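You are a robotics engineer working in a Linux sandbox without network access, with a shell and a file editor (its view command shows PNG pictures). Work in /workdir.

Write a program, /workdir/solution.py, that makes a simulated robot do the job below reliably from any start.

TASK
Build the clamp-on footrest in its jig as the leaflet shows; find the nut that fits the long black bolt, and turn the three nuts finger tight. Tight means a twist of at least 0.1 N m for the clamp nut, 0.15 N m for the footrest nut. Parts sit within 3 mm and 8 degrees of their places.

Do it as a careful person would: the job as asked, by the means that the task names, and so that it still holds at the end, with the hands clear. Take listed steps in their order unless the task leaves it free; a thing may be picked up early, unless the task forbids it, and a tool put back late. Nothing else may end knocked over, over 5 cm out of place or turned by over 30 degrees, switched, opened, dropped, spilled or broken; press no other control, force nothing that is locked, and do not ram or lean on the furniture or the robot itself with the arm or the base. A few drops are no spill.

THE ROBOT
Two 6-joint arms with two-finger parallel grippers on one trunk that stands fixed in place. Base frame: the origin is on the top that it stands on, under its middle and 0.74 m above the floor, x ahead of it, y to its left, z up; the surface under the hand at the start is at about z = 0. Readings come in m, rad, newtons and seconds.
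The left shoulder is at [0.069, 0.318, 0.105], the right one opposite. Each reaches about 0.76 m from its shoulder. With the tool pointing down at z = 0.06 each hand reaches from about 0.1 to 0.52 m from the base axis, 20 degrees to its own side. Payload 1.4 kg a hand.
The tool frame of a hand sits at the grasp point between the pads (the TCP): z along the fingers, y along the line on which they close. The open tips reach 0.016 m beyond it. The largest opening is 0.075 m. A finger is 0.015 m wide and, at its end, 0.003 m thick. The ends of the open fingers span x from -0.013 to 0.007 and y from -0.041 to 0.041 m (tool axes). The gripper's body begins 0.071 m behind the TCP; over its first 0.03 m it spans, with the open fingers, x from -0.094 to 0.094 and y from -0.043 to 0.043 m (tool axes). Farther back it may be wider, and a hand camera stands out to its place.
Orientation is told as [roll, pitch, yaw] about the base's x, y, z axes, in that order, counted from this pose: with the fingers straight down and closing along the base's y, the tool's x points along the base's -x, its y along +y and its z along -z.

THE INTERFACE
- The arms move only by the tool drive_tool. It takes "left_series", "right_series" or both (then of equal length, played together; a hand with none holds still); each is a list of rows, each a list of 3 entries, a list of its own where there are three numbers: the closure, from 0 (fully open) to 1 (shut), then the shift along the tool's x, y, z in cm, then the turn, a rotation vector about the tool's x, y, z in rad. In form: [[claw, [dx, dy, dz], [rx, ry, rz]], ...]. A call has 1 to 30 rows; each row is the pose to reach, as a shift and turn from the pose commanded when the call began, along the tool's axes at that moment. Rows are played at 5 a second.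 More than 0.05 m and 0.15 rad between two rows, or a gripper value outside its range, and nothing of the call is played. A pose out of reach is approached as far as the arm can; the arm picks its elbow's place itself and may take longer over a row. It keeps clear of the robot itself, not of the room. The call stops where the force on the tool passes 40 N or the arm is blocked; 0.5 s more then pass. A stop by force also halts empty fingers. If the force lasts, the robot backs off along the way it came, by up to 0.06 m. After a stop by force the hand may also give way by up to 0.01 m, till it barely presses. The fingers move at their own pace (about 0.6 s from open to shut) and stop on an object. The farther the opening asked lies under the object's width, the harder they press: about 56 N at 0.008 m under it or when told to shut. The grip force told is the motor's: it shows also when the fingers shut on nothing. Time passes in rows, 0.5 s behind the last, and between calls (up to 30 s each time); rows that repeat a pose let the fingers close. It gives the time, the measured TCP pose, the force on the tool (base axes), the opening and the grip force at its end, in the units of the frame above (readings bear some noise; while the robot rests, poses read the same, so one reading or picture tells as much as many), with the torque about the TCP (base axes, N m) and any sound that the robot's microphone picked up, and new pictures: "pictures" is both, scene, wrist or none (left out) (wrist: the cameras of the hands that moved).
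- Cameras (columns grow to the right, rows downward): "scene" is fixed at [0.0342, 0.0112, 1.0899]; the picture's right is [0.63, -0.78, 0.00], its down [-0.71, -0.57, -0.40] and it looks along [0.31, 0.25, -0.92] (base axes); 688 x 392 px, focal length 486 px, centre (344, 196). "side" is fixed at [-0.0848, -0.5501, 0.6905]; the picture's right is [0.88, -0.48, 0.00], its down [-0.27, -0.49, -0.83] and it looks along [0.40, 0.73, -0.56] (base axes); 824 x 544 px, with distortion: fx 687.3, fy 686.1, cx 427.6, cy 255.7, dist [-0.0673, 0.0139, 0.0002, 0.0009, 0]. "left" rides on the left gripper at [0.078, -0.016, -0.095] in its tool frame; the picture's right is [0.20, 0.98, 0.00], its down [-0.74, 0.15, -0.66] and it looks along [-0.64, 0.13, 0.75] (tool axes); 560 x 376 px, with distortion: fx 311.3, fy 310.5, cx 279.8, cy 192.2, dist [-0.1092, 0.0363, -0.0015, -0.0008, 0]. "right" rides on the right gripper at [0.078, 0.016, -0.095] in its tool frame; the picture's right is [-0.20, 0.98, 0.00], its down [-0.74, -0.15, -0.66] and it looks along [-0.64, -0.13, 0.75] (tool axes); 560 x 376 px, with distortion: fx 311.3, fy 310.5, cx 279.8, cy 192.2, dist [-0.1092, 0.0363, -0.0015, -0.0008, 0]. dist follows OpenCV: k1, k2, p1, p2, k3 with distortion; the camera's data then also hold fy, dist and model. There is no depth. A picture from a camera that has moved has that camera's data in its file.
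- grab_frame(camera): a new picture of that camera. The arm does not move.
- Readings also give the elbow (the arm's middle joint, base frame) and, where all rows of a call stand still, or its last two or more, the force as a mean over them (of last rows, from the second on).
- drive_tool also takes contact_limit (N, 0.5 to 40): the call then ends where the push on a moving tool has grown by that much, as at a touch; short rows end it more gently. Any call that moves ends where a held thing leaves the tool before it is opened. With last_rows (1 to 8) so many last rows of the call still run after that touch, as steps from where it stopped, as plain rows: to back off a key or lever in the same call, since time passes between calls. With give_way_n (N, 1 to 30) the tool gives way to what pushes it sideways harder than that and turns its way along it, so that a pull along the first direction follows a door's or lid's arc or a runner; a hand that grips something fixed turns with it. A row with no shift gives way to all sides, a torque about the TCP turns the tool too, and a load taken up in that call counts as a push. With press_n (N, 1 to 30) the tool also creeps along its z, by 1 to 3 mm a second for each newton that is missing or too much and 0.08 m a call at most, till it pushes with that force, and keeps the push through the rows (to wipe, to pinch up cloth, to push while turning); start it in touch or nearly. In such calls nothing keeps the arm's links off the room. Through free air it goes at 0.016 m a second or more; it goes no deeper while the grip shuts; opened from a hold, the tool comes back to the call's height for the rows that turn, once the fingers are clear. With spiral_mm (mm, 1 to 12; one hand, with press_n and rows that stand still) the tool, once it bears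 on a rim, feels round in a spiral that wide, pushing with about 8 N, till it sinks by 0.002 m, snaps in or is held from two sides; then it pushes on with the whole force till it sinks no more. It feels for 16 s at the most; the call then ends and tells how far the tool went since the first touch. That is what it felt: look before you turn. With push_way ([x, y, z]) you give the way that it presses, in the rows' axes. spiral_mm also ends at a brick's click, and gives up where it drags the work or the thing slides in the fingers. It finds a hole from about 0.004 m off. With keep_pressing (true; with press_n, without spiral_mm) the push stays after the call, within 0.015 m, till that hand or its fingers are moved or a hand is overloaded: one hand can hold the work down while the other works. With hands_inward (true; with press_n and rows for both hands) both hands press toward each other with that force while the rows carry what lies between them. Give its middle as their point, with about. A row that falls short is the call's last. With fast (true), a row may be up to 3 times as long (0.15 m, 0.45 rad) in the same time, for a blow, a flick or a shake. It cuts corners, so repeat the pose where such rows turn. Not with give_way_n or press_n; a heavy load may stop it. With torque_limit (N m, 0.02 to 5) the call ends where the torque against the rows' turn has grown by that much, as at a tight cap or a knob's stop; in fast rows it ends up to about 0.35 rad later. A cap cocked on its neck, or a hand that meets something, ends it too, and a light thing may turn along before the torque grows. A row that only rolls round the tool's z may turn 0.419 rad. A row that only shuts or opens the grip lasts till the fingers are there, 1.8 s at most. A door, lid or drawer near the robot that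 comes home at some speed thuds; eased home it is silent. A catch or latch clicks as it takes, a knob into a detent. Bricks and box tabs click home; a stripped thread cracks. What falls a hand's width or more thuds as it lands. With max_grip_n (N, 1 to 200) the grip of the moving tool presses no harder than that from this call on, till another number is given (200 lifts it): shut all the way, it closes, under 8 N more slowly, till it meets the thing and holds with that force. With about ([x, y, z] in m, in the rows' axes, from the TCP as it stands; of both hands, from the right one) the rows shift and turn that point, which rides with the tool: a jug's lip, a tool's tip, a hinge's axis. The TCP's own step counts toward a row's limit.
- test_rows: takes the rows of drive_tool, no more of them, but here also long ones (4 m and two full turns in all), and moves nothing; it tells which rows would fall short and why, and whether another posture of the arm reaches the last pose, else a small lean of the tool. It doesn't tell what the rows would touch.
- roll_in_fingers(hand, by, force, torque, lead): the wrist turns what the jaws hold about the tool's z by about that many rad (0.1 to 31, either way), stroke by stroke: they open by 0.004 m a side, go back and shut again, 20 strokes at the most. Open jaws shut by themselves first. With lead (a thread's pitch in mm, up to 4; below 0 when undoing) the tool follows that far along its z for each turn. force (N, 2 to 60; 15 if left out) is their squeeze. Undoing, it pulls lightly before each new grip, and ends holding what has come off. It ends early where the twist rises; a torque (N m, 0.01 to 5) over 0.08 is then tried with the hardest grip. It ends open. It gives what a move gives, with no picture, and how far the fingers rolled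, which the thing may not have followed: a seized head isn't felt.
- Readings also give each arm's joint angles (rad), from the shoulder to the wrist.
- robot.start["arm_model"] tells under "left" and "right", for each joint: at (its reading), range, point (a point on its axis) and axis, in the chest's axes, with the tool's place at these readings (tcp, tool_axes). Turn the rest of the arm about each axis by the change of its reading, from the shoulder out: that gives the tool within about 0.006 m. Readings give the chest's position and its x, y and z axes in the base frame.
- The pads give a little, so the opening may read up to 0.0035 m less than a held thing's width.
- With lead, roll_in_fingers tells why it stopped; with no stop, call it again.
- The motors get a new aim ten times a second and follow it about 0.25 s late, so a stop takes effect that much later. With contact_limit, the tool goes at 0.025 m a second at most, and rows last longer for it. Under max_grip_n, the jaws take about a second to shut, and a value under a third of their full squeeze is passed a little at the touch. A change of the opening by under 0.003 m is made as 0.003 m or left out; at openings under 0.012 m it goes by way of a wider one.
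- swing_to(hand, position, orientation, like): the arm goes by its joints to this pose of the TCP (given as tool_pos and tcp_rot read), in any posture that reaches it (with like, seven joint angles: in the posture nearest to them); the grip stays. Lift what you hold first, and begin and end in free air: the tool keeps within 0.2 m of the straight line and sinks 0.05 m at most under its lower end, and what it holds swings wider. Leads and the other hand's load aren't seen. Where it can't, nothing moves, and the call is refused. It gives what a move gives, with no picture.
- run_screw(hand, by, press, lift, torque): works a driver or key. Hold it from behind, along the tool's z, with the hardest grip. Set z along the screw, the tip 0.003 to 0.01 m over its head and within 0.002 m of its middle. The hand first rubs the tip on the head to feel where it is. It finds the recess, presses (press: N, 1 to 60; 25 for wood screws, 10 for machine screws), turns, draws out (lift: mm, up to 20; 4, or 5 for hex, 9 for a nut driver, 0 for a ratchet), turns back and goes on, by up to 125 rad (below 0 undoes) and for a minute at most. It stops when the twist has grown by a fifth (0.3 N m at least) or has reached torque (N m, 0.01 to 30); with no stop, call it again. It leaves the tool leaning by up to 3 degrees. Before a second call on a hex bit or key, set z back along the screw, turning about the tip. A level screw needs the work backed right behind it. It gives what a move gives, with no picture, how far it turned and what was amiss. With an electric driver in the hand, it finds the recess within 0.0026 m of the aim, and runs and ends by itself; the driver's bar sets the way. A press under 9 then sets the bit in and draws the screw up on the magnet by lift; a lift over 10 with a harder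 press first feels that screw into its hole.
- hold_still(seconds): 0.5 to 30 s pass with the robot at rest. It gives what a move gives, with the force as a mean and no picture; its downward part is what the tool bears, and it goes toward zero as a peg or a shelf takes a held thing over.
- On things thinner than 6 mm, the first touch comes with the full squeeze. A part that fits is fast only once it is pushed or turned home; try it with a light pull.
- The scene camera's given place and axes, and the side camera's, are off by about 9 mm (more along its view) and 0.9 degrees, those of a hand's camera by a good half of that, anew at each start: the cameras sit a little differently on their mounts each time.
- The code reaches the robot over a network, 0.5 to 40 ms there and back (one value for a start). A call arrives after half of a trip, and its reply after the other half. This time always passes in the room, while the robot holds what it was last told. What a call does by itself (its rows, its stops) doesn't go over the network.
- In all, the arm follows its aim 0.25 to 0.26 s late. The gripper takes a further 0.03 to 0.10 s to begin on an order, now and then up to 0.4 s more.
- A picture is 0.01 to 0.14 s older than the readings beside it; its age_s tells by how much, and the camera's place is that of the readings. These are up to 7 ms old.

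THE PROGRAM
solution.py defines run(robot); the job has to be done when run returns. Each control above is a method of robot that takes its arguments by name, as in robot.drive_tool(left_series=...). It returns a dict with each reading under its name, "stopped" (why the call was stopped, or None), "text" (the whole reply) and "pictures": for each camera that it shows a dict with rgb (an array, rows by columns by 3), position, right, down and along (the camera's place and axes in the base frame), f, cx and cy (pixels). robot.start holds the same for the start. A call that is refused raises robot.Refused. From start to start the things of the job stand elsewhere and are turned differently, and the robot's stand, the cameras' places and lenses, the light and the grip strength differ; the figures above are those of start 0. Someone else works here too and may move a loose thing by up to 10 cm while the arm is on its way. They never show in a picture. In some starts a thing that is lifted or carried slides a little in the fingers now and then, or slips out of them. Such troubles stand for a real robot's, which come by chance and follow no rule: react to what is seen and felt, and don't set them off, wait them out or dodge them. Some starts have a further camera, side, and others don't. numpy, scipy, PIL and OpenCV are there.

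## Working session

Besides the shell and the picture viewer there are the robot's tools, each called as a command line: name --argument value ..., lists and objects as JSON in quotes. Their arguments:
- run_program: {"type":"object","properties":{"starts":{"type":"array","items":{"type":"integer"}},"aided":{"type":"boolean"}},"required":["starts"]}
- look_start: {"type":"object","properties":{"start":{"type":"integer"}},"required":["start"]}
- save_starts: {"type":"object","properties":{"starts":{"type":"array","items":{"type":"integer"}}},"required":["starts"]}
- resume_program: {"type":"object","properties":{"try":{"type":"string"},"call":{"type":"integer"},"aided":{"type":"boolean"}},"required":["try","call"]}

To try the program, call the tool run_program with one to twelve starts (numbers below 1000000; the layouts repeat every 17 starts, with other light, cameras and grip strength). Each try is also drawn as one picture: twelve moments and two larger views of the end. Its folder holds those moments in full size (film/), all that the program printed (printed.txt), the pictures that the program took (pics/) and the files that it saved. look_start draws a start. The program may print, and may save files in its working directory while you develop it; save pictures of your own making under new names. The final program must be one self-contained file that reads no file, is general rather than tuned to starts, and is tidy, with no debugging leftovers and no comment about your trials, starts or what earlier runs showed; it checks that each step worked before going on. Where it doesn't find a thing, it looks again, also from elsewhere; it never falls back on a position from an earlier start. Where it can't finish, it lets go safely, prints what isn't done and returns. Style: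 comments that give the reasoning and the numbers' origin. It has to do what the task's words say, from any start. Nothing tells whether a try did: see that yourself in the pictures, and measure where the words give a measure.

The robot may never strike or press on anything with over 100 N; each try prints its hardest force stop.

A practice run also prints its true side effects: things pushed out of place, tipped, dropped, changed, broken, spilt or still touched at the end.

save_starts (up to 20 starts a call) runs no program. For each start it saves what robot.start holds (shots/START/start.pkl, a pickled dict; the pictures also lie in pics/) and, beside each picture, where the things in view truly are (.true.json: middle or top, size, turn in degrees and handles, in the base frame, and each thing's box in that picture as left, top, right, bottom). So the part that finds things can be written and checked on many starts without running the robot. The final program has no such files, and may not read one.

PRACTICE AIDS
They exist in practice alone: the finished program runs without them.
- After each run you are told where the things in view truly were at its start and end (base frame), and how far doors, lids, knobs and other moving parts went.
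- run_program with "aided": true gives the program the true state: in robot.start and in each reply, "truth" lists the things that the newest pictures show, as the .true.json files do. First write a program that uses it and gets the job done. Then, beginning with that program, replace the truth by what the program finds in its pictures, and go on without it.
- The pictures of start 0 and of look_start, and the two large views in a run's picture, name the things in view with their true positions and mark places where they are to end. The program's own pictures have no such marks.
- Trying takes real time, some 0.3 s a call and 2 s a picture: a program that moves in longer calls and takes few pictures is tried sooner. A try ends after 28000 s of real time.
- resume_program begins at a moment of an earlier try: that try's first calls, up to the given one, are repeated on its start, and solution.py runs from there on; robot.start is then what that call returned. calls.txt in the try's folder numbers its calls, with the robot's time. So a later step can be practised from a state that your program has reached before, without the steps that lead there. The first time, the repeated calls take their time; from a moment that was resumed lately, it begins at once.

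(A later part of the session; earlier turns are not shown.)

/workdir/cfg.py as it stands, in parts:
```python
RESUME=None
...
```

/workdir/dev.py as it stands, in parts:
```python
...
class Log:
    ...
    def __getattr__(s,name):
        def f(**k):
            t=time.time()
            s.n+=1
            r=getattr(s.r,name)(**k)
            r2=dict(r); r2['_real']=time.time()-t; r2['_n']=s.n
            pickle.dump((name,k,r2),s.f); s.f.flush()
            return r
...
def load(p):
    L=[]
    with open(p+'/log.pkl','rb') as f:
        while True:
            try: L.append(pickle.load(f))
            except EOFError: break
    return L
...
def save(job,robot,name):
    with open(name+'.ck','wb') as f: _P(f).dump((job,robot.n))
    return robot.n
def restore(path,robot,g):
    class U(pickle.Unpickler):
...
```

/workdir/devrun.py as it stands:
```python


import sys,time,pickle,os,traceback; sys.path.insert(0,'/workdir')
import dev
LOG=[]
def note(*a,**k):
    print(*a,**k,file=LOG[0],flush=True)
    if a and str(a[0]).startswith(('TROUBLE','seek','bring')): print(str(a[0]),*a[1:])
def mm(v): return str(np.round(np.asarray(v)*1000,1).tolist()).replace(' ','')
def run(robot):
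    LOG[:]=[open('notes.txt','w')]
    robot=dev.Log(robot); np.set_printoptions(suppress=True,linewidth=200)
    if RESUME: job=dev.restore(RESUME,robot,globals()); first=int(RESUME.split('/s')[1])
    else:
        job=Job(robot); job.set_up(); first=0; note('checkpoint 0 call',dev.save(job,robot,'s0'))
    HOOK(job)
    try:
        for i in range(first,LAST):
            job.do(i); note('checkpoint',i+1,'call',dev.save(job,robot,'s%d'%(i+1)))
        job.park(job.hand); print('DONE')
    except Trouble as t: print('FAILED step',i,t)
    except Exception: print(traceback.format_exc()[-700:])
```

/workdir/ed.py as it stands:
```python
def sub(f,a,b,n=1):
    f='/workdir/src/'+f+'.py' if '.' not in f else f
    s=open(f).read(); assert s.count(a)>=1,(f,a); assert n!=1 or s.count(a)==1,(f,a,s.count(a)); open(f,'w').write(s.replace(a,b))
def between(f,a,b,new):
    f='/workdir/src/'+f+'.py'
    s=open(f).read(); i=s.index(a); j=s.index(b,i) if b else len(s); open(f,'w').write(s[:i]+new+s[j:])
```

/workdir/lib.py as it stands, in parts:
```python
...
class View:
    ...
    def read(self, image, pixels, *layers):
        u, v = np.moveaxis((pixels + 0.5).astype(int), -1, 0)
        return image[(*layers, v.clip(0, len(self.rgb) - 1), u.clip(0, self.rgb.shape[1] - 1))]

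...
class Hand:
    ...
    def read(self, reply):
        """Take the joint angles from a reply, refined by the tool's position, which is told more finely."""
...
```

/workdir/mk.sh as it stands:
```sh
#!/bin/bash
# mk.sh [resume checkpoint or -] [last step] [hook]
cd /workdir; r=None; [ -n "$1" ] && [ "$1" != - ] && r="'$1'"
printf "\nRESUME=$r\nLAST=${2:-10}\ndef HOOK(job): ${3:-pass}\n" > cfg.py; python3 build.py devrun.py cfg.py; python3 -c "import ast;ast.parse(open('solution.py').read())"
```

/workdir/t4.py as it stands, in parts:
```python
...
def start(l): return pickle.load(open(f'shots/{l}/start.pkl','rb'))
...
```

run_program --starts '[37,38,39,40]' --aided true

```text
start 37: the program ran to its end; ended at 331 s after 122 calls; force stops 0; side effects: fr bolt is still touched; picture: runs/019_start37/film.png
truly, at the start (base frame, m): clamp u-bolt middle [0.233, 0.385, 0.033], turned -90.0 degrees; long black footrest bolt middle [0.197, 0.475, 0.053], turned -104.0 degrees; crash bar tube middle [0.401, 0.464, 0.014], turned 122.0 degrees; clamp saddle middle [0.139, 0.384, 0.007], turned 140.0 degrees; footrest bracket middle [0.252, 0.139, 0.009], turned -87.0 degrees; footrest rubber middle [0.267, 0.474, 0.036], turned -94.0 degrees; footrest washer middle [0.39, 0.053, 0.002], turned -100.0 degrees; clamp nut middle [0.155, 0.309, 0.006], turned 24.0 degrees; clamp nut middle [0.038, 0.131, 0.006], turned -94.0 degrees; footrest nut middle [0.213, 0.042, 0.007], turned -10.0 degrees; large bezel middle [0.343, -0.185, 0.007], turned -90.0 degrees; warning bulb middle [0.223, -0.308, 0.016], turned -90.0 degrees; warning bulb middle [0.223, -0.266, 0.016], turned -90.0 degrees; leaflet middle [0.607, -0.355, 0.133], turned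 -90.0 degrees; speedometer middle [0.25, -0.19, 0.013], turned -90.0 degrees; small bezel middle [0.338, -0.103, 0.007], turned -90.0 degrees
truly, at the end (base frame, m): clamp u-bolt middle [0.233, 0.385, 0.033], turned -90.0 degrees; long black footrest bolt middle [0.35, 0.189, 0.116], turned -151.0 degrees; crash bar tube middle [0.401, 0.464, 0.014], turned 122.0 degrees; clamp saddle middle [0.139, 0.384, 0.007], turned 140.0 degrees; footrest bracket middle [0.252, 0.139, 0.009], turned -87.0 degrees; footrest rubber middle [0.267, 0.474, 0.036], turned -94.0 degrees; footrest washer middle [0.39, 0.053, 0.002], turned -100.0 degrees; clamp nut middle [0.155, 0.309, 0.006], turned 24.0 degrees; clamp nut middle [0.038, 0.131, 0.006], turned -94.0 degrees; footrest nut middle [0.213, 0.042, 0.007], turned -10.0 degrees; oversize nut middle [0.313, 0.105, 0.008], turned -50.0 degrees; undersize nut middle [0.313, 0.045, 0.007], turned -70.0 degrees; leaflet middle [0.567, 0.174, 0.133], turned -91.0 degrees; fuel gauge middle [0.25, -0.111, 0.013], turned -90.0 degrees; small bezel middle [0.338, -0.103, 0.007], turned -90.0 degrees; speedometer middle [0.25, -0.19, 0.013], turned -90.0 degrees
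 "solution.py", line 2015, in install
    self.enter(seat, height * MM, self.part(onto), THREADS[kind][1] if kind in THREADS else 6 * MM)
    ~~~~~~~~~~^^^^^^^^^^^^^^^^^^^^^^^^^^^^^^^^^^^^^^^^^^^^^^^^^^^^^^^^^^^^^^^^^^^^^^^^^^^^^^^^^^^^^
  File "solution.py", line 2069, in enter
    self.sight(onto)
    ~~~~~~~~~~^^^^^^
  File "solution.py", line 1993, in sight
    note(" sight %.2f" % held.score, "S" * search, mm((held.T - before)[:3, 3]), mm(turn_of(held.T @ inv(before))), "arm", mm((hand.error @ poses[0] - poses[0])[:3, 3]), mm((helper.error @ poses[0] - poses[0])[:3, 3]))
                                     ~~~~^~~~~~~~
TypeError: can't multiply sequence by non-int of type 'numpy.bool'

start 38: the program ran to its end; ended at 314 s after 122 calls; force stops 0; side effects: fr bolt is still touched; picture: runs/019_start38/film.png
truly, at the start (base frame, m): clamp u-bolt middle [0.233, 0.285, 0.033], turned -90.0 degrees; long black footrest bolt middle [0.363, 0.369, 0.053], turned -113.0 degrees; crash bar tube middle [0.13, 0.135, 0.014], turned 4.0 degrees; clamp saddle middle [0.433, 0.28, 0.007], turned 56.0 degrees; footrest bracket middle [0.231, 0.159, 0.012], turned -84.0 degrees; footrest rubber middle [0.471, 0.101, 0.036], turned 73.0 degrees; footrest washer middle [0.466, 0.011, 0.002], turned -81.0 degrees; clamp nut middle [0.329, -0.124, 0.006], turned -173.0 degrees; clamp nut middle [0.149, -0.02, 0.006], turned 33.0 degrees; footrest nut middle [0.257, -0.051, 0.007], turned -105.0 degrees; large bezel middle [0.343, -0.285, 0.007], turned -90.0 degrees; small bezel middle [0.338, -0.203, 0.007], turned -90.0 degrees; speedometer middle [0.25, -0.29, 0.013], turned -90.0 degrees; fuel gauge middle [0.25, -0.211, 0.013], turned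 -90.0 degrees; warning bulb middle [0.223, -0.366, 0.016], turned -90.0 degrees; warning bulb middle [0.223, -0.408, 0.016], turned -90.0 degrees
truly, at the end (base frame, m): clamp u-bolt middle [0.233, 0.285, 0.033], turned -90.0 degrees; long black footrest bolt middle [0.349, 0.087, 0.114], turned -74.0 degrees; crash bar tube middle [0.13, 0.135, 0.014], turned 4.0 degrees; clamp saddle middle [0.433, 0.28, 0.007], turned 56.0 degrees; footrest bracket middle [0.231, 0.159, 0.012], turned -84.0 degrees; footrest rubber middle [0.471, 0.101, 0.036], turned 73.0 degrees; footrest washer middle [0.466, 0.011, 0.002], turned -81.0 degrees; clamp nut middle [0.329, -0.124, 0.006], turned -173.0 degrees; clamp nut middle [0.149, -0.02, 0.006], turned 33.0 degrees; footrest nut middle [0.257, -0.051, 0.007], turned -105.0 degrees; oversize nut middle [0.313, 0.005, 0.008], turned -50.0 degrees; undersize nut middle [0.313, -0.055, 0.007], turned -70.0 degrees; small bezel middle [0.338, -0.203, 0.007], turned -90.0 degrees; fuel gauge middle [0.25, -0.211, 0.013], turned -90.0 degrees; large bezel middle [0.343, -0.285, 0.007], turned -90.0 degrees; speedometer middle [0.25, -0.29, 0.013], turned -90.0 degrees
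 "solution.py", line 2015, in install
    self.enter(seat, height * MM, self.part(onto), THREADS[kind][1] if kind in THREADS else 6 * MM)
    ~~~~~~~~~~^^^^^^^^^^^^^^^^^^^^^^^^^^^^^^^^^^^^^^^^^^^^^^^^^^^^^^^^^^^^^^^^^^^^^^^^^^^^^^^^^^^^^
  File "solution.py", line 2069, in enter
    self.sight(onto)
    ~~~~~~~~~~^^^^^^
  File "solution.py", line 1993, in sight
    note(" sight %.2f" % held.score, "S" * search, mm((held.T - before)[:3, 3]), mm(turn_of(held.T @ inv(before))), "arm", mm((hand.error @ poses[0] - poses[0])[:3, 3]), mm((helper.error @ poses[0] - poses[0])[:3, 3]))
                                     ~~~~^~~~~~~~
TypeError: can't multiply sequence by non-int of type 'numpy.bool'

start 39: the program ran to its end; ended at 320 s after 121 calls; force stops 0; side effects: fr bolt is still touched; picture: runs/019_start39/film.png
truly, at the start (base frame, m): clamp u-bolt middle [0.233, 0.385, 0.033], turned -90.0 degrees; long black footrest bolt middle [0.233, 0.474, 0.053], turned -55.0 degrees; crash bar tube middle [0.362, 0.328, 0.014], turned -80.0 degrees; clamp saddle middle [0.473, 0.432, 0.007], turned 122.0 degrees; footrest bracket middle [0.215, 0.139, 0.009], turned -78.0 degrees; footrest rubber middle [0.414, 0.473, 0.036], turned 4.0 degrees; footrest washer middle [0.392, 0.087, 0.01], turned -129.0 degrees; clamp nut middle [0.144, 0.385, 0.006], turned -47.0 degrees; clamp nut middle [0.055, 0.103, 0.006], turned 19.0 degrees; footrest nut middle [0.113, 0.23, 0.007], turned 171.0 degrees; large bezel middle [0.343, -0.185, 0.007], turned -90.0 degrees; warning bulb middle [0.223, -0.308, 0.016], turned -90.0 degrees; warning bulb middle [0.223, -0.266, 0.016], turned -90.0 degrees; warning bulb middle [0.223, -0.35, 0.016],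 turned -90.0 degrees; leaflet middle [0.607, -0.355, 0.133], turned -90.0 degrees; speedometer middle [0.25, -0.19, 0.013], turned -90.0 degrees
truly, at the end (base frame, m): clamp u-bolt middle [0.233, 0.385, 0.033], turned -90.0 degrees; long black footrest bolt middle [0.349, 0.186, 0.116], turned -148.0 degrees; crash bar tube middle [0.362, 0.328, 0.014], turned -80.0 degrees; clamp saddle middle [0.473, 0.432, 0.007], turned 122.0 degrees; footrest bracket middle [0.215, 0.139, 0.009], turned -78.0 degrees; footrest rubber middle [0.414, 0.473, 0.036], turned 4.0 degrees; footrest washer middle [0.392, 0.087, 0.01], turned -129.0 degrees; clamp nut middle [0.144, 0.385, 0.006], turned -47.0 degrees; clamp nut middle [0.055, 0.103, 0.006], turned 19.0 degrees; footrest nut middle [0.113, 0.23, 0.007], turned 171.0 degrees; oversize nut middle [0.313, 0.105, 0.008], turned -50.0 degrees; undersize nut middle [0.313, 0.045, 0.007], turned -70.0 degrees; fuel gauge middle [0.25, -0.111, 0.013], turned -90.0 degrees; small bezel middle [0.338, -0.103, 0.007], turned -90.0 degrees; leaflet middle [0.608, 0.154, 0.133], turned -95.0 degrees; speedometer middle [0.25, -0.19, 0.013], turned -90.0 degrees
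 "solution.py", line 2015, in install
    self.enter(seat, height * MM, self.part(onto), THREADS[kind][1] if kind in THREADS else 6 * MM)
    ~~~~~~~~~~^^^^^^^^^^^^^^^^^^^^^^^^^^^^^^^^^^^^^^^^^^^^^^^^^^^^^^^^^^^^^^^^^^^^^^^^^^^^^^^^^^^^^
  File "solution.py", line 2069, in enter
    self.sight(onto)
    ~~~~~~~~~~^^^^^^
  File "solution.py", line 1993, in sight
    note(" sight %.2f" % held.score, "S" * search, mm((held.T - before)[:3, 3]), mm(turn_of(held.T @ inv(before))), "arm", mm((hand.error @ poses[0] - poses[0])[:3, 3]), mm((helper.error @ poses[0] - poses[0])[:3, 3]))
                                     ~~~~^~~~~~~~
TypeError: can't multiply sequence by non-int of type 'numpy.bool'

start 40: the program ran to its end; ended at 327 s after 120 calls; force stops 0; side effects: fr bolt is still touched; picture: runs/019_start40/film.png
truly, at the start (base frame, m): clamp u-bolt middle [0.233, 0.285, 0.033], turned -90.0 degrees; long black footrest bolt middle [0.24, 0.382, 0.053], turned -120.0 degrees; crash bar tube middle [0.418, 0.356, 0.014], turned -76.0 degrees; clamp saddle middle [0.141, 0.199, 0.007], turned -100.0 degrees; footrest bracket middle [0.251, 0.161, 0.011], turned -86.0 degrees; footrest rubber middle [0.459, 0.082, 0.036], turned 153.0 degrees; footrest washer middle [0.375, 0.016, 0.002], turned -87.0 degrees; clamp nut middle [0.164, 0.34, 0.006], turned 40.0 degrees; clamp nut middle [0.247, 0.008, 0.006], turned 46.0 degrees; footrest nut middle [0.454, -0.05, 0.007], turned -17.0 degrees; large bezel middle [0.343, -0.285, 0.007], turned -90.0 degrees; small bezel middle [0.338, -0.203, 0.007], turned -90.0 degrees; speedometer middle [0.25, -0.29, 0.013], turned -90.0 degrees; fuel gauge middle [0.25, -0.211, 0.013], turned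 -90.0 degrees; warning bulb middle [0.223, -0.366, 0.016], turned -90.0 degrees; warning bulb middle [0.223, -0.408, 0.016], turned -90.0 degrees
truly, at the end (base frame, m): clamp u-bolt middle [0.233, 0.285, 0.033], turned -90.0 degrees; long black footrest bolt middle [0.349, 0.086, 0.117], turned 90.0 degrees; crash bar tube middle [0.418, 0.356, 0.014], turned -76.0 degrees; clamp saddle middle [0.141, 0.199, 0.007], turned -100.0 degrees; footrest bracket middle [0.251, 0.161, 0.011], turned -86.0 degrees; footrest rubber middle [0.459, 0.082, 0.036], turned 153.0 degrees; footrest washer middle [0.375, 0.016, 0.002], turned -87.0 degrees; clamp nut middle [0.164, 0.34, 0.006], turned 40.0 degrees; clamp nut middle [0.247, 0.008, 0.006], turned 46.0 degrees; footrest nut middle [0.454, -0.05, 0.007], turned -17.0 degrees; oversize nut middle [0.313, 0.005, 0.008], turned -50.0 degrees; small bezel middle [0.338, -0.203, 0.007], turned -90.0 degrees; undersize nut middle [0.313, -0.055, 0.007], turned -70.0 degrees; fuel gauge middle [0.25, -0.211, 0.013], turned -90.0 degrees; large bezel middle [0.343, -0.285, 0.007], turned -90.0 degrees; speedometer middle [0.25, -0.29, 0.013], turned -90.0 degrees
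 "solution.py", line 2015, in install
    self.enter(seat, height * MM, self.part(onto), THREADS[kind][1] if kind in THREADS else 6 * MM)
    ~~~~~~~~~~^^^^^^^^^^^^^^^^^^^^^^^^^^^^^^^^^^^^^^^^^^^^^^^^^^^^^^^^^^^^^^^^^^^^^^^^^^^^^^^^^^^^^
  File "solution.py", line 2069, in enter
    self.sight(onto)
    ~~~~~~~~~~^^^^^^
  File "solution.py", line 1993, in sight
    note(" sight %.2f" % held.score, "S" * search, mm((held.T - before)[:3, 3]), mm(turn_of(held.T @ inv(before))), "arm", mm((hand.error @ poses[0] - poses[0])[:3, 3]), mm((helper.error @ poses[0] - poses[0])[:3, 3]))
                                     ~~~~^~~~~~~~
TypeError: can't multiply sequence by non-int of type 'numpy.bool'
```

```bash
cd /workdir; python3 - <<'E'
from ed import *
sub('src/k_job.py','"S" * search','"S" * int(search)')
sub('devrun.py',"""    if RESUME: job=dev.restore(RESUME,robot,globals()); first=int(RESUME.split('/s')[1])""","""    if robot.start['time']>1:
        ck=dev.which(robot.start,RESUME); print('resumed',ck); job=dev.restore(ck,robot,globals()); first=int(ck.split('/s')[1])""")
open('dev.py','a').write('''
def which(start,prefix):
    import glob
    q=np.r_[start['left_joint angles'],start['right_joint angles']]; best=[]
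    for f in glob.glob('/workdir/runs/%s*/s*.key'%(prefix or '')):
        t,k=pickle.load(open(f,'rb')); best.append((round(np.abs(k-q).sum()+abs(t-start['time'])/100,2),f[14:-4]))
    return min(best)[1]
''')
sub('dev.py',"    return robot.n\n","    r=robot.last; pickle.dump((r['time'],np.r_[r['left_joint angles'],r['right_joint angles']]),open(name+'.key','wb'))\n    return robot.n\n")
sub('dev.py',"            r2=dict(r);","            if 'left_joint angles' in r: s.last=r\n            r2=dict(r);")
sub('dev.py',"s.n=0\n","s.n=0; s.last=robot.start\n")
E
python3 - <<'E'
import dev,glob,pickle,re,numpy as np
for run in sorted(glob.glob('runs/019*')):
    n=int(re.search(r'checkpoint 0 call (\d+)',open(run+'/notes.txt').read())[1])
    r=[r for a,k,r in dev.load(run) if r.get('_n')==n][0]
    pickle.dump((r['time'],np.r_[r['left_joint angles'],r['right_joint angles']]),open(run+'/s0.key','wb')); print(run,n,r['time'])
E
./mk.sh - 10 "Job.tighten=lambda s,st:None"; cat runs/019_start3[78]/notes.txt
```

```text
runs/019_start37 96 272.2
runs/019_start38 92 251.6
runs/019_start39 95 258.9
runs/019_start40 95 270.3
near bolt []
right 10 0.5209746
checkpoint 0 call 96
inspect bolt 3 [0.72] bolt [197.9,475.8,0.0] 0.0
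bolt plan 0.00 pitch -0.1 [-1.9,-1.9,60.0]
 over 0.6 [0.0,3.5,0.0]
 at [0.6,0.4,0.3]
 held 0.62 0.48 0.5 -4.5
 sight 0.63 S [-0.0,0.5,-2.6] [-5.0,-42.0,3.1] arm [0.9,1.0,1.6] [2.1,0.4,-0.7]
near bolt []
right 10 0.61635995
checkpoint 0 call 92
inspect bolt 3 [0.69] bolt [363.0,368.5,0.0] 0.0
bolt plan 0.01 pitch -0.2 [-2.6,-1.5,75.4]
 over 0.65 [0.0,0.0,0.0]
 at [0.0,0.6,-0.6]
 held 0.56 0.45 2.5 -5.0
 sight 0.55 S [-1.5,0.4,-0.6] [-0.7,-29.8,-4.5] arm [1.7,0.7,1.2] [1.0,1.2,0.2]
```

resume_program --try "019_start37" --call 96 --aided true

```text
start 37: the program ran to its end; ended at 1256 s after 508 calls; force stops 0; side effects: fr saddle is still touched; fr bolt is still touched; picture: runs/020_start37/film.png
truly, at the start (base frame, m): clamp u-bolt middle [0.233, 0.385, 0.033], turned -90.0 degrees; long black footrest bolt middle [0.197, 0.475, 0.053], turned -104.0 degrees; crash bar tube middle [0.401, 0.464, 0.014], turned 122.0 degrees; clamp saddle middle [0.139, 0.384, 0.007], turned 140.0 degrees; footrest bracket middle [0.252, 0.139, 0.009], turned -87.0 degrees; footrest rubber middle [0.267, 0.474, 0.036], turned -94.0 degrees; footrest washer middle [0.39, 0.053, 0.002], turned -100.0 degrees; clamp nut middle [0.155, 0.309, 0.006], turned 24.0 degrees; clamp nut middle [0.038, 0.131, 0.006], turned -94.0 degrees; footrest nut middle [0.213, 0.042, 0.007], turned -10.0 degrees; large bezel middle [0.343, -0.185, 0.007], turned -90.0 degrees; warning bulb middle [0.223, -0.308, 0.016], turned -90.0 degrees; warning bulb middle [0.223, -0.266, 0.016], turned -90.0 degrees; leaflet middle [0.607, -0.355, 0.133], turned -90.0 degrees; speedometer middle [0.25, -0.19, 0.013], turned -90.0 degrees; small bezel middle [0.338, -0.103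, 0.007], turned -90.0 degrees
truly, at the end (base frame, m): clamp u-bolt middle [0.349, 0.259, 0.043], turned -90.0 degrees; long black footrest bolt middle [0.349, 0.187, 0.099], turned 149.0 degrees; crash bar tube middle [0.348, 0.259, 0.034], turned -91.0 degrees; clamp saddle middle [0.35, 0.258, 0.055], turned 90.0 degrees; footrest bracket middle [0.252, 0.139, 0.009], turned -87.0 degrees; footrest rubber middle [0.267, 0.474, 0.036], turned -94.0 degrees; footrest washer middle [0.39, 0.053, 0.002], turned -100.0 degrees; clamp nut middle [0.155, 0.309, 0.006], turned 24.0 degrees; clamp nut middle [0.038, 0.131, 0.006], turned -94.0 degrees; footrest nut middle [0.213, 0.042, 0.007], turned -10.0 degrees; oversize nut middle [0.313, 0.105, 0.008], turned -50.0 degrees; leaflet middle [0.567, 0.174, 0.133], turned -91.0 degrees; undersize nut middle [0.313, 0.045, 0.007], turned -70.0 degrees; fuel gauge middle [0.25, -0.111, 0.013], turned -90.0 degrees; small bezel middle [0.338, -0.103, 0.007], turned -90.0 degrees; speedometer middle [0.25, -0.19, 0.013], turned -90.0 degrees
truly, parts that move: door lever turns from 0 (shut) to 40 (open) degrees: -0 at the start, -0 to -0 on the way, -0 at the end
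resumed 019_start37/s0
TROUBLE the bolt does not go down
seek tube 0.14 5 [('[486.2,489.8,14.0]', 0.85)]
TROUBLE something is in the fingers' way at the tube
TROUBLE the left hand has come down on something
bring left saddle 1.96 lean 0.50
TROUBLE the saddle does not go down
a view is left out: no free way
TROUBLE the saddle does not go down
FAILED step 3 the saddle does not go down
```

resume_program --try "019_start38" --call 92 --aided true

```text
start 38: the program ran to its end; ended at 1591 s after 751 calls; force stops 0; side effects: none; picture: runs/021_start38/film.png
truly, at the start (base frame, m): clamp u-bolt middle [0.233, 0.285, 0.033], turned -90.0 degrees; long black footrest bolt middle [0.363, 0.369, 0.053], turned -113.0 degrees; crash bar tube middle [0.13, 0.135, 0.014], turned 4.0 degrees; clamp saddle middle [0.433, 0.28, 0.007], turned 56.0 degrees; footrest bracket middle [0.231, 0.159, 0.012], turned -84.0 degrees; footrest rubber middle [0.471, 0.101, 0.036], turned 73.0 degrees; footrest washer middle [0.466, 0.011, 0.002], turned -81.0 degrees; clamp nut middle [0.329, -0.124, 0.006], turned -173.0 degrees; clamp nut middle [0.149, -0.02, 0.006], turned 33.0 degrees; footrest nut middle [0.257, -0.051, 0.007], turned -105.0 degrees; large bezel middle [0.343, -0.285, 0.007], turned -90.0 degrees; small bezel middle [0.338, -0.203, 0.007], turned -90.0 degrees; speedometer middle [0.25, -0.29, 0.013], turned -90.0 degrees; fuel gauge middle [0.25, -0.211, 0.013], turned -90.0 degrees; warning bulb middle [0.223, -0.366, 0.016], turned -90.0 degrees; warning bulb middle [0.223, -0.408, 0.016], turned -90.0 degrees
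truly, at the end (base frame, m): clamp u-bolt middle [0.348, 0.16, 0.042], turned -90.0 degrees; long black footrest bolt middle [0.348, 0.088, 0.099], turned 151.0 degrees; crash bar tube middle [0.349, 0.16, 0.034], turned 90.0 degrees; clamp saddle middle [0.347, 0.16, 0.049], turned -90.0 degrees; footrest bracket middle [0.347, 0.134, 0.059], turned -89.0 degrees; footrest rubber middle [0.471, 0.101, 0.036], turned 73.0 degrees; footrest washer middle [0.466, 0.011, 0.002], turned -81.0 degrees; clamp nut middle [0.329, -0.124, 0.006], turned -173.0 degrees; clamp nut middle [0.347, 0.141, 0.074], turned 6.0 degrees; footrest nut middle [0.257, -0.051, 0.007], turned -105.0 degrees; oversize nut middle [0.313, 0.005, 0.008], turned -50.0 degrees; undersize nut middle [0.313, -0.055, 0.007], turned -70.0 degrees; warning bulb middle [0.223, -0.45, 0.016], turned -90.0 degrees; warning bulb middle [0.223, -0.408, 0.016], turned -90.0 degrees; small bezel middle [0.338, -0.203, 0.007], turned -90.0 degrees; leaflet middle [0.614, 0.019, 0.133], turned -88.0 degrees
resumed 019_start38/s0
TROUBLE the bolt does not go in
TROUBLE not seated clamp nut -1 False 0.0
seek clamp nut 0.14 5 [('[401.9,-8.5,5.5]', 0.49), ('[335.4,-127.5,5.5]', 0.44), ('[344.7,-180.0,7.7]', 0.34)]
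bring left clamp nut 0.69 lean 0.70
TROUBLE the clamp nut has moved
bring left clamp nut 0.56 lean 0.70
TROUBLE the clamp nut has moved
bring left clamp nut 0.56 lean 0.70
TROUBLE the clamp nut has moved
FAILED step 6 the clamp nut has moved
```

```bash
cd /workdir; cut -c1-150 runs/020_start37/notes.txt | head -150
```

```text
inspect bolt 3 [0.7] bolt [198.7,475.9,0.0] 0.0
bolt plan 0.00 pitch -0.1 [-1.9,-1.9,60.0]
 over 0.64 [-0.5,4.0,0.0]
 at [0.2,-0.7,0.1]
 held 0.62 0.48 1.0 -6.0
 sight 0.63 S [1.0,0.7,-2.2] [-11.6,-7.4,0.8] arm [1.2,0.7,1.6] [2.3,0.1,-0.6]
 sight 0.61  [0.6,-0.1,-1.3] [-1.5,-14.3,1.7] arm [0.2,0.4,1.9] [2.9,1.1,-0.1]
  miss [-0.9,-0.9,-0.5]
 sight 0.58  [-0.2,-0.1,0.3] [9.8,-14.2,0.5] arm [0.5,-0.6,0.8] [3.4,1.6,0.4]
  miss [0.6,-1.3,0.1]
 sight 0.57 S [0.3,-0.0,-1.2] [-9.5,-41.5,-1.9] arm [-0.3,-0.1,0.5] [3.9,2.1,0.6]
  miss [-0.5,0.3,-1.9]
 sight 0.57  [-0.4,0.1,0.0] [-0.3,-2.3,-0.1] arm [-0.1,-0.4,1.4] [4.1,2.4,1.1]
  in True [0.0,0.0,0.0] [-0.1,-0.3,-1.0]
  caught [0.0,0.2,2.5] 0 [3.3, -0.1, 6.7]
  caught [-0.3,0.1,2.1] 1 [1.0, 0.3, 5.1]
  caught [-0.3,0.3,2.2] 2 [-1.8, 0.0, 2.0]
  caught [-0.4,0.4,2.3] 3 [-2.1, 0.5, 2.0]
 sight 0.56  [0.3,-0.1,-0.8] [-1.3,-8.3,-1.8] arm [-0.1,-0.6,1.0] [5.1,3.1,3.3]
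 down [-0.1,0.0,3.2] [2.9,-11.7,3.4] [-0.8, 0.1, 5.0]
  caught [-0.9,0.0,2.9] 0 [-0.3, -0.8, 4.0]
  caught [-0.6,0.3,3.1] 1 [0.6, 0.1, 5.8]
  caught [-0.7,0.2,3.1] 2 [-0.5, 0.2, 3.9]
  caught [-0.7,0.4,3.0] 3 [-3.0, 0.7, 2.5]
 sight 0.58  [0.1,-0.1,-0.4] [-0.3,-4.6,-1.0] arm [-0.4,-0.6,0.2] [5.6,3.5,4.9]
 down [-0.2,-0.1,3.7] [-1.0,-7.6,2.4] [0.4, 0.1, 5.3]
  caught [-0.6,0.2,3.6] 0 [-1.2, 0.2, 4.7]
  caught [-0.6,0.2,3.9] 1 [0.9, -1.1, 6.9]
  caught [-0.4,-0.3,3.6] 2 [-0.9, 0.3, 5.7]
  caught [-0.3,0.4,3.8] 3 [0.3, -0.2, 4.9]
 sight 0.56  [0.0,-0.0,-0.1] [0.2,-1.2,-1.9] arm [-0.1,-0.1,0.2] [5.9,3.7,5.8]
 down [-0.2,-0.2,3.9] [-3.6,-7.8,3.1] [0.5, 1.2, 5.6]
TROUBLE the bolt does not go down
put down bolt [197.5,480.4,0.0] 0.0
 held 0.63 0.56 0.5 -4.5
inspect bolt 3 [0.74] bolt [198.5,478.5,0.0] 0.0
bolt plan 0.00 pitch -0.1 [-1.9,-1.9,60.0]
 over 0.69 [-1.5,1.0,0.0]
 at [-0.2,0.6,0.2]
 held 0.62 0.46 1.5 -4.5
 sight 0.65 S [-0.0,0.2,-2.1] [-3.0,-24.6,-0.4] arm [0.6,1.0,1.7] [2.3,0.1,-0.5]
 sight 0.62  [0.2,-0.1,-0.1] [1.0,0.2,-1.5] arm [0.0,-0.2,2.1] [2.6,0.9,0.7]
  miss [0.0,-1.0,2.1]
 sight 0.61  [0.4,-0.1,-1.4] [3.1,-27.4,2.2] arm [-0.1,0.1,1.3] [3.4,1.5,1.0]
  miss [0.4,0.1,-2.2]
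 sight 0.56 S [-0.6,0.0,1.9] [-0.7,35.0,-0.3] arm [-0.4,-0.5,1.1] [3.4,1.5,1.4]
  in True [0.0,0.0,0.0] [-0.3,0.1,0.5]
 sight 0.54  [1.8,-0.2,-0.5] [0.8,16.2,0.9] arm [0.1,0.4,1.8] [3.4,1.7,1.8]
 down [-1.0,-1.6,-0.2] [-18.0,13.9,2.5] [4.3, -0.4, 1.7]
 seated 0.82 [-0.3,-0.0,-0.0] bol 0.82 [-0.3,-0.0,-0.0]0
checkpoint 1 call 231
inspect U-bolt 3 [0.55] U-bolt [232.0,385.6,3.0] 0.0
U-bolt plan 0.00 pitch -0.1 [-0.0,-2.6,59.0]
 over 0.61 [2.5,1.0,0.0]
 at [0.1,-0.2,-0.8]
 held 0.52 0.35 -2.0 -4.5
 sight 0.64 S [1.1,0.4,-1.9] [-4.5,22.8,2.7] arm [1.4,0.5,0.5] [0.6,0.7,1.3]
 sight 0.64  [-0.0,-0.0,0.5] [0.7,3.9,-3.2] arm [0.9,0.6,1.2] [0.2,0.4,1.0]
  miss [0.5,1.3,1.1]
 sight 0.61  [0.2,-0.1,-0.3] [1.9,0.9,0.5] arm [0.3,-0.3,0.8] [0.1,-0.3,0.3]
  miss [-0.1,-2.4,-0.2]
 sight 0.64  [-0.0,0.1,0.1] [-1.3,1.7,0.7] arm [0.5,-0.0,0.9] [0.2,-0.7,-0.1]
  miss [-0.8,1.0,0.5]
 sight 0.64  [0.1,-0.1,-0.3] [1.3,-2.0,0.9] arm [1.5,0.3,0.8] [0.2,-1.3,-0.6]
  miss [1.3,0.5,-0.6]
 sight 0.60 S [-1.5,0.3,2.7] [-4.5,-33.3,3.8] arm [0.6,0.2,0.5] [0.1,-1.3,-0.9]
  in True [0.0,0.0,0.0] [-2.3,0.4,0.3]
 sight 0.49 S [0.1,-0.0,-0.2] [-0.5,-1.3,1.5] arm [0.2,-0.5,0.4] [-0.0,-1.6,-1.4]
 down [0.6,1.1,1.1] [12.2,-2.2,-1.7] [0.5, -0.7, 1.8]
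 seated 0.57 [-0.2,0.4,0.4] bol 0.73 [-0.4,0.2,0.2]0 U-b 0.57 [0.2,-0.4,0.4]0
checkpoint 2 call 290
inspect tube 3 [0.27] tube [402.1,462.8,14.0] 0.0
seek tube 0.14 5 [('[486.2,489.8,14.0]', 0.85)]
inspect tube 3 [0.81] tube [485.6,489.4,14.0] 0.0
tube plan 0.28 pitch -0.2 [25.1,0.0,9.4]
 over 0.83 [1.0,1.0,0.0]
 at [1.8,1.3,5.6]
TROUBLE something is in the fingers' way at the tube
inspect tube 3 [0.85] tube [486.5,490.5,14.0] 0.0
tube plan 0.38 pitch -0.5 [-32.5,0.0,9.6]
 over 0.78 [1.5,0.0,0.0]
 at [0.4,-0.1,0.7]
 held 0.77 0.36 0.5 -4.5
 sight 0.68 S [1.2,-0.1,-1.3] [1.1,36.8,2.4] arm [3.8,0.5,2.5] [-0.4,0.9,1.1]
 sight 0.67  [-0.1,-0.0,0.1] [-0.1,3.0,-0.1] arm [2.1,1.0,1.5] [-0.6,0.5,0.7]
  miss [-0.7,0.7,-1.2]
 sight 0.68  [0.0,0.0,0.0] [-1.4,-2.1,0.0] arm [1.1,0.6,0.4] [-0.7,0.2,0.0]
  miss [-1.7,-0.1,-0.8]
 sight 0.71  [0.2,0.0,-0.1] [0.6,1.7,-1.3] arm [1.6,-0.5,1.3] [-0.8,0.0,-0.5]
  miss [0.7,-1.2,0.9]
 sight 0.71  [0.1,-0.0,-0.1] [-1.6,1.4,0.7] arm [2.0,0.3,0.7] [-0.7,-0.3,-0.8]
  miss [0.3,0.6,-1.0]
 sight 0.68  [-0.2,0.1,0.3] [1.3,-3.4,1.0] arm [1.6,0.9,0.9] [-0.8,-0.6,-0.9]
  in True [0.0,0.0,0.0] [-0.6,0.8,4.6]
 sight 0.49 S [-0.7,0.1,0.3] [0.5,6.9,-2.8] arm [1.3,0.2,0.9] [-1.1,-1.0,-1.6]
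 down [0.8,0.2,0.4] [0.5,13.3,3.6] [-1.5, 1.4, 6.1]
 seated 0.84 [0.2,0.7,-0.2] bol 0.74 [-0.0,-0.1,0.5]0 U-b 0.64 [0.2,0.1,-0.7]0 tub 0.84 [0.2,0.7,-0.2]0
checkpoint 3 call 387
inspect saddle 3 [0.71] saddle [139.6,388.1,-0.0] 0.0
saddle plan 1.00 pitch 0.7 [14.4,0.0,17.9]
 over 0.91 [-3.5,-1.0,0.0]
TROUBLE the left hand has come down on something
inspect saddle 3 [0.83] saddle [136.6,385.2,-0.0] 0.0
bring left saddle 1.96 lean 0.50
 over 0.86 [1.0,0.5,0.0]
 at [-1.4,-1.3,2.6]
 held 0.90 0.81 2.5 -4.5
put down saddle [139.0,43.0,0.0] 0.0
 held 0.92 0.74 2.0 -4.5
inspect saddle 3 [0.46] saddle [138.5,44.3,0.0] 0.0
saddle plan 0.04 pitch -0.3 [-3.4,0.0,21.6]
 over 0.64 [-4.0,-4.5,0.0]
 at [0.1,0.7,-0.2]
 held 0.54 0.21 3.0 -14.0
 sight 0.62 S [2.5,-0.1,-4.9] [2.1,-55.8,-5.7] arm [0.6,-1.5,1.7] [2.2,-1.2,1.4]
 sight 0.64  [0.1,-0.0,-0.0] [0.9,1.0,1.1] arm [0.9,-1.0,1.0] [2.2,-1.5,0.5]
  miss [2.2,0.4,-0.0]
 sight 0.60  [0.1,-0.0,-0.1] [1.1,0.7,0.1] arm [0.6,-0.8,0.8] [2.3,-1.9,0.1]
  miss [0.2,0.6,0.0]
 sight 0.67  [-0.1,0.0,0.1] [0.4,-0.5,0.4] arm [-0.5,-0.9,0.6] [2.7,-1.8,-0.3]
  in True [0.0,0.0,0.0] [0.0,-0.1,0.4]
  caught [1.4,-2.8,8.1] 0 [1.0, 2.2, 10.7]
  caught [1.6,-2.5,8.0] 1 [-0.3, 2.4, 10.0]
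  caught [1.6,-2.5,8.0] 2 [-1.7, 2.3, 9.5]
  caught [1.7,-2.1,8.1] 3 [0.3, 1.1, 8.8]
 sight 0.47 S [-0.3,0.1,0.5] [-1.1,0.9,-0.2] arm [-0.6,-2.3,0.2] [2.5,-4.5,-1.5]
 down [1.2,2.3,8.1] [21.9,-21.8,3.4] [1.0, 1.0, 10.6]
  caught [1.9,-0.7,8.0] 0 [-1.5, 3.7, 8.6]
  caught [1.9,-0.7,8.0] 1 [-1.9, 2.5, 9.5]
  caught [2.7,-0.2,8.4] 2 [0.2, 3.3, 9.7]
  caught [2.7,-0.5,9.0] 3 [0.7, 2.2, 10.9]
 sight 0.39 S [0.1,-0.0,-0.2] [0.6,-0.9,0.7] arm [-0.1,-1.3,0.6] [2.5,-6.2,-1.8]
 down [1.2,2.4,9.2] [18.9,-12.7,0.6] [-0.4, 1.9, 9.2]
  caught [2.2,-1.2,9.1] 0 [0.6, 1.3, 10.4]
  caught [2.1,-1.2,9.1] 1 [-1.2, 2.2, 10.2]
  caught [2.4,-1.1,9.3] 2 [0.0, 0.7, 10.2]
  caught [2.2,-1.2,9.4] 3 [-1.2, 2.5, 9.4]
 sight 0.46  [0.1,-0.0,-0.2] [0.5,1.3,0.0] arm [-0.1,-1.2,0.4] [2.4,-6.9,-1.9]
 down [1.0,2.4,9.6] [17.1,-10.6,3.1] [1.1, 0.3, 10.6]
TROUBLE the saddle does not go down
put down saddle [139.0,43.0,0.0] 0.0
 held 0.89 0.25 0.0 -4.5
inspect saddle 2 [0.52] saddle [145.4,39.3,0.0] 0.0
saddle plan 0.04 pitch -0.3 [-3.4,0.0,21.6]
 over 0.46 [-5.0,3.0,0.0]
 at [-0.3,-0.3,0.6]
 held 0.68 0.26 4.0 -8.5
 sight 0.62 S [-2.3,-0.1,-4.9] [1.7,-21.0,3.0] arm [0.5,-1.6,1.1] [2.4,-1.2,0.9]
 sight 0.64  [-0.2,0.1,0.3] [-0.8,-2.3,-1.2] arm [0.3,-0.9,1.2] [2.3,-1.4,0.1]
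  miss [-0.4,0.6,0.7]
```

```bash
cd /workdir; python3 - <<'E'
import dev,numpy as np
L=dev.load('runs/020_start37'); last=None
for n,k,r in L[:110]:
    if 'right_joint angles' in r:
        s=(r['right_joint angles'],r['right_tool_pos'])
        if s!=last: print(r.get('_n'),n,list(k)[:1],r['time'],s)
        last=s
E
```

```text
None start [] 272.2 ([-0.799, -0.304, 0.0, 1.752, 1.192, 1.571, -0.005], [0.2367, -0.4821, 0.2148])
97 drive_tool ['left_series'] 275.1 ([-0.799, -0.304, 0.0, 1.751, 1.192, 1.571, -0.005], [0.2367, -0.4821, 0.215])
99 drive_tool ['left_series'] 280.3 ([-0.801, -0.304, 0.0, 1.749, 1.194, 1.569, -0.005], [0.2367, -0.4824, 0.2152])
101 drive_tool ['left_series'] 286.8 ([-0.801, -0.304, 0.0, 1.747, 1.194, 1.569, -0.005], [0.2368, -0.4826, 0.2157])
102 drive_tool ['left_series'] 290.8 ([-0.801, -0.304, 0.0, 1.745, 1.194, 1.569, -0.005], [0.237, -0.4825, 0.2162])
104 drive_tool ['left_series'] 292.3 ([-0.801, -0.304, 0.0, 1.745, 1.194, 1.569, -0.005], [0.237, -0.4826, 0.2163])
105 drive_tool ['left_series'] 296.9 ([-0.801, -0.302, 0.0, 1.745, 1.194, 1.569, -0.005], [0.2371, -0.4827, 0.2166])
107 drive_tool ['left_series'] 301.4 ([-0.801, -0.302, 0.0, 1.744, 1.194, 1.569, -0.005], [0.2372, -0.4831, 0.2167])
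109 drive_tool ['left_series'] 304.2 ([-0.801, -0.302, 0.0, 1.744, 1.194, 1.569, -0.005], [0.2372, -0.4831, 0.2168])
110 drive_tool ['left_series'] 305.4 ([-0.801, -0.302, 0.0, 1.744, 1.194, 1.569, -0.005], [0.2373, -0.4832, 0.2169])
111 drive_tool ['left_series'] 308.1 ([-0.803, -0.302, 0.0, 1.742, 1.194, 1.569, -0.003], [0.2373, -0.4832, 0.217])
113 drive_tool ['left_series'] 314.9 ([-0.803, -0.302, 0.0, 1.742, 1.196, 1.569, -0.003], [0.2374, -0.4833, 0.2172])
115 drive_tool ['right_series'] 324.1 ([1.346, -0.166, 0.0, 2.047, 0.468, 1.936, 0.349], [0.186, 0.0471, 0.1536])
116 drive_tool ['right_series'] 325.4 ([1.346, -0.166, 0.0, 2.047, 0.466, 1.939, 0.351], [0.1864, 0.0473, 0.1537])
119 drive_tool ['left_series'] 328.9 ([1.346, -0.166, 0.0, 2.049, 0.466, 1.939, 0.351], [0.1862, 0.0472, 0.1533])
120 drive_tool ['left_series'] 330.0 ([1.347, -0.166, 0.0, 2.049, 0.464, 1.939, 0.351], [0.1862, 0.0471, 0.1531])
121 drive_tool ['left_series'] 331.1 ([1.347, -0.166, 0.0, 2.049, 0.464, 1.939, 0.351], [0.186, 0.047, 0.153])
124 drive_tool ['left_series'] 332.6 ([1.347, -0.166, 0.0, 2.049, 0.464, 1.939, 0.351], [0.186, 0.047, 0.1528])
125 drive_tool ['left_series'] 333.7 ([1.347, -0.166, 0.0, 2.049, 0.464, 1.939, 0.351], [0.186, 0.047, 0.1527])
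126 drive_tool ['left_series'] 334.8 ([1.347, -0.166, 0.0, 2.049, 0.464, 1.939, 0.351], [0.1859, 0.0469, 0.1526])
129 drive_tool ['left_series'] 336.1 ([1.347, -0.166, 0.0, 2.051, 0.464, 1.939, 0.351], [0.186, 0.0468, 0.1524])
130 drive_tool ['left_series'] 337.3 ([1.347, -0.164, 0.0, 2.051, 0.464, 1.939, 0.351], [0.186, 0.0468, 0.1523])
133 drive_tool ['left_series'] 340.5 ([1.347, -0.164, 0.0, 2.051, 0.464, 1.939, 0.351], [0.1858, 0.0467, 0.152])
136 drive_tool ['left_series'] 342.2 ([1.347, -0.164, 0.0, 2.051, 0.464, 1.939, 0.351], [0.1858, 0.0469, 0.1518])
137 drive_tool ['left_series'] 343.7 ([1.347, -0.164, 0.0, 2.053, 0.464, 1.939, 0.351], [0.1857, 0.0469, 0.1517])
138 drive_tool ['left_series'] 345.1 ([1.347, -0.164, 0.0, 2.053, 0.464, 1.939, 0.351], [0.1857, 0.0468, 0.1515])
139 drive_tool ['left_series'] 349.9 ([1.347, -0.164, 0.0, 2.053, 0.464, 1.941, 0.353], [0.1854, 0.0466, 0.1511])
140 drive_tool ['left_series'] 351.3 ([1.349, -0.164, 0.0, 2.053, 0.464, 1.941, 0.353], [0.1854, 0.0466, 0.151])
141 drive_tool ['left_series'] 356.2 ([1.349, -0.164, 0.0, 2.054, 0.464, 1.941, 0.353], [0.1853, 0.0465, 0.1506])
142 drive_tool ['left_series'] 357.5 ([1.349, -0.164, 0.0, 2.054, 0.464, 1.941, 0.353], [0.1853, 0.0466, 0.1504])
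143 drive_tool ['left_series'] 362.4 ([1.349, -0.162, 0.0, 2.054, 0.463, 1.941, 0.353], [0.1853, 0.0465, 0.1501])
144 drive_tool ['left_series'] 363.7 ([1.349, -0.162, 0.0, 2.054, 0.463, 1.941, 0.353], [0.1853, 0.0465, 0.15])
147 drive_tool ['left_series'] 365.4 ([1.349, -0.162, 0.0, 2.054, 0.463, 1.941, 0.353], [0.1852, 0.0465, 0.1499])
148 drive_tool ['left_series'] 367.0 ([1.349, -0.162, 0.0, 2.056, 0.463, 1.941, 0.353], [0.1852, 0.0464, 0.1501])
149 drive_tool ['left_series'] 368.5 ([1.349, -0.162, 0.0, 2.056, 0.463, 1.941, 0.353], [0.1852, 0.0464, 0.15])
150 drive_tool ['left_series'] 373.4 ([1.349, -0.162, 0.0, 2.056, 0.463, 1.941, 0.353], [0.1852, 0.0464, 0.1498])
151 drive_tool ['left_series'] 374.9 ([1.349, -0.162, 0.0, 2.056, 0.463, 1.941, 0.353], [0.1851, 0.0464, 0.1497])
152 drive_tool ['left_series'] 379.8 ([1.349, -0.162, 0.0, 2.056, 0.463, 1.941, 0.353], [0.185, 0.0463, 0.1494])
153 drive_tool ['left_series'] 381.3 ([1.349, -0.162, 0.0, 2.056, 0.463, 1.941, 0.353], [0.185, 0.0462, 0.1493])
154 drive_tool ['left_series'] 386.2 ([1.349, -0.161, 0.0, 2.058, 0.463, 1.941, 0.353], [0.185, 0.0462, 0.1491])
155 drive_tool ['left_series'] 387.8 ([1.349, -0.161, 0.0, 2.058, 0.463, 1.941, 0.353], [0.185, 0.0462, 0.149])
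159 drive_tool ['left_series'] 391.0 ([1.349, -0.161, 0.0, 2.058, 0.461, 1.941, 0.353], [0.185, 0.0462, 0.1489])
160 drive_tool ['left_series'] 392.5 ([1.349, -0.161, 0.0, 2.058, 0.461, 1.941, 0.353], [0.1849, 0.0463, 0.1489])
161 drive_tool ['left_series'] 397.4 ([1.349, -0.161, 0.0, 2.058, 0.461, 1.943, 0.354], [0.1849, 0.0463, 0.1488])
162 drive_tool ['left_series'] 398.9 ([1.349, -0.161, 0.0, 2.058, 0.461, 1.943, 0.354], [0.1848, 0.0463, 0.1487])
163 drive_tool ['left_series'] 403.9 ([1.349, -0.161, 0.0, 2.058, 0.461, 1.943, 0.354], [0.1848, 0.0464, 0.1486])
164 drive_tool ['left_series'] 405.4 ([1.349, -0.161, 0.0, 2.058, 0.461, 1.943, 0.354], [0.1848, 0.0464, 0.1485])
165 drive_tool ['left_series'] 410.3 ([1.349, -0.161, 0.0, 2.058, 0.461, 1.943, 0.354], [0.1848, 0.0464, 0.1484])
169 drive_tool ['right_series'] 418.6 ([-0.803, -0.314, 0.0, 1.747, 1.199, 1.567, -0.002], [0.2355, -0.4806, 0.2181])
170 drive_tool ['right_series'] 419.9 ([-0.801, -0.314, 0.0, 1.745, 1.203, 1.569, -0.002], [0.235, -0.4801, 0.2184])
171 drive_tool ['left_series'] 420.9 ([-0.801, -0.314, 0.0, 1.745, 1.203, 1.569, -0.002], [0.235, -0.4801, 0.2185])
172 drive_tool ['left_series'] 425.8 ([-0.801, -0.316, 0.0, 1.744, 1.203, 1.569, -0.002], [0.2352, -0.4799, 0.2191])
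173 drive_tool ['left_series'] 432.4 ([-0.801, -0.316, 0.0, 1.742, 1.203, 1.567, -0.002], [0.2353, -0.4802, 0.22])
174 drive_tool ['left_series'] 434.4 ([-0.801, -0.316, 0.0, 1.74, 1.203, 1.567, -0.002], [0.2353, -0.4802, 0.2202])
176 drive_tool ['left_series'] 436.3 ([-0.801, -0.316, 0.0, 1.74, 1.203, 1.567, -0.002], [0.2353, -0.4803, 0.2204])
177 drive_tool ['left_series'] 438.0 ([-0.801, -0.316, 0.0, 1.74, 1.203, 1.567, -0.002], [0.2354, -0.4803, 0.2204])
178 drive_tool ['left_series'] 439.1 ([-0.801, -0.316, 0.0, 1.74, 1.204, 1.567, -0.002], [0.2354, -0.4803, 0.2205])
179 drive_tool ['left_series'] 444.1 ([-0.801, -0.316, 0.0, 1.738, 1.204, 1.567, -0.002], [0.2354, -0.4804, 0.2209])
180 drive_tool ['right_series'] 445.8 ([-0.805, -0.283, 0.0, 1.754, 1.197, 1.567, -0.002], [0.2369, -0.4829, 0.2085])
181 drive_tool ['left_series'] 448.0 ([-0.805, -0.283, 0.0, 1.754, 1.197, 1.567, -0.002], [0.2368, -0.4829, 0.2083])
182 drive_tool ['left_series'] 449.3 ([-0.805, -0.283, 0.0, 1.754, 1.197, 1.567, -0.002], [0.2368, -0.4828, 0.2082])
184 drive_tool ['left_series'] 454.7 ([-0.805, -0.283, 0.0, 1.756, 1.197, 1.567, -0.002], [0.2366, -0.4825, 0.2078])
186 drive_tool ['left_series'] 458.1 ([-0.805, -0.283, 0.0, 1.756, 1.197, 1.567, -0.002], [0.2366, -0.4825, 0.2076])
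188 drive_tool ['left_series'] 459.7 ([-0.805, -0.283, 0.0, 1.758, 1.197, 1.567, -0.002], [0.2366, -0.4825, 0.2075])
189 drive_tool ['left_series'] 466.2 ([-0.805, -0.281, 0.0, 1.758, 1.197, 1.567, -0.002], [0.2366, -0.4827, 0.2071])
190 drive_tool ['left_series'] 470.2 ([-0.805, -0.281, 0.0, 1.759, 1.197, 1.567, -0.002], [0.2366, -0.4827, 0.2069])
192 drive_tool ['left_series'] 474.8 ([-0.805, -0.281, 0.0, 1.759, 1.196, 1.567, -0.002], [0.2366, -0.4827, 0.2067])
193 drive_tool ['left_series'] 475.9 ([-0.805, -0.281, 0.0, 1.759, 1.196, 1.567, -0.002], [0.2365, -0.4827, 0.2066])
194 drive_tool ['left_series'] 477.6 ([-0.805, -0.281, 0.0, 1.759, 1.196, 1.567, -0.002], [0.2365, -0.4829, 0.2066])
```

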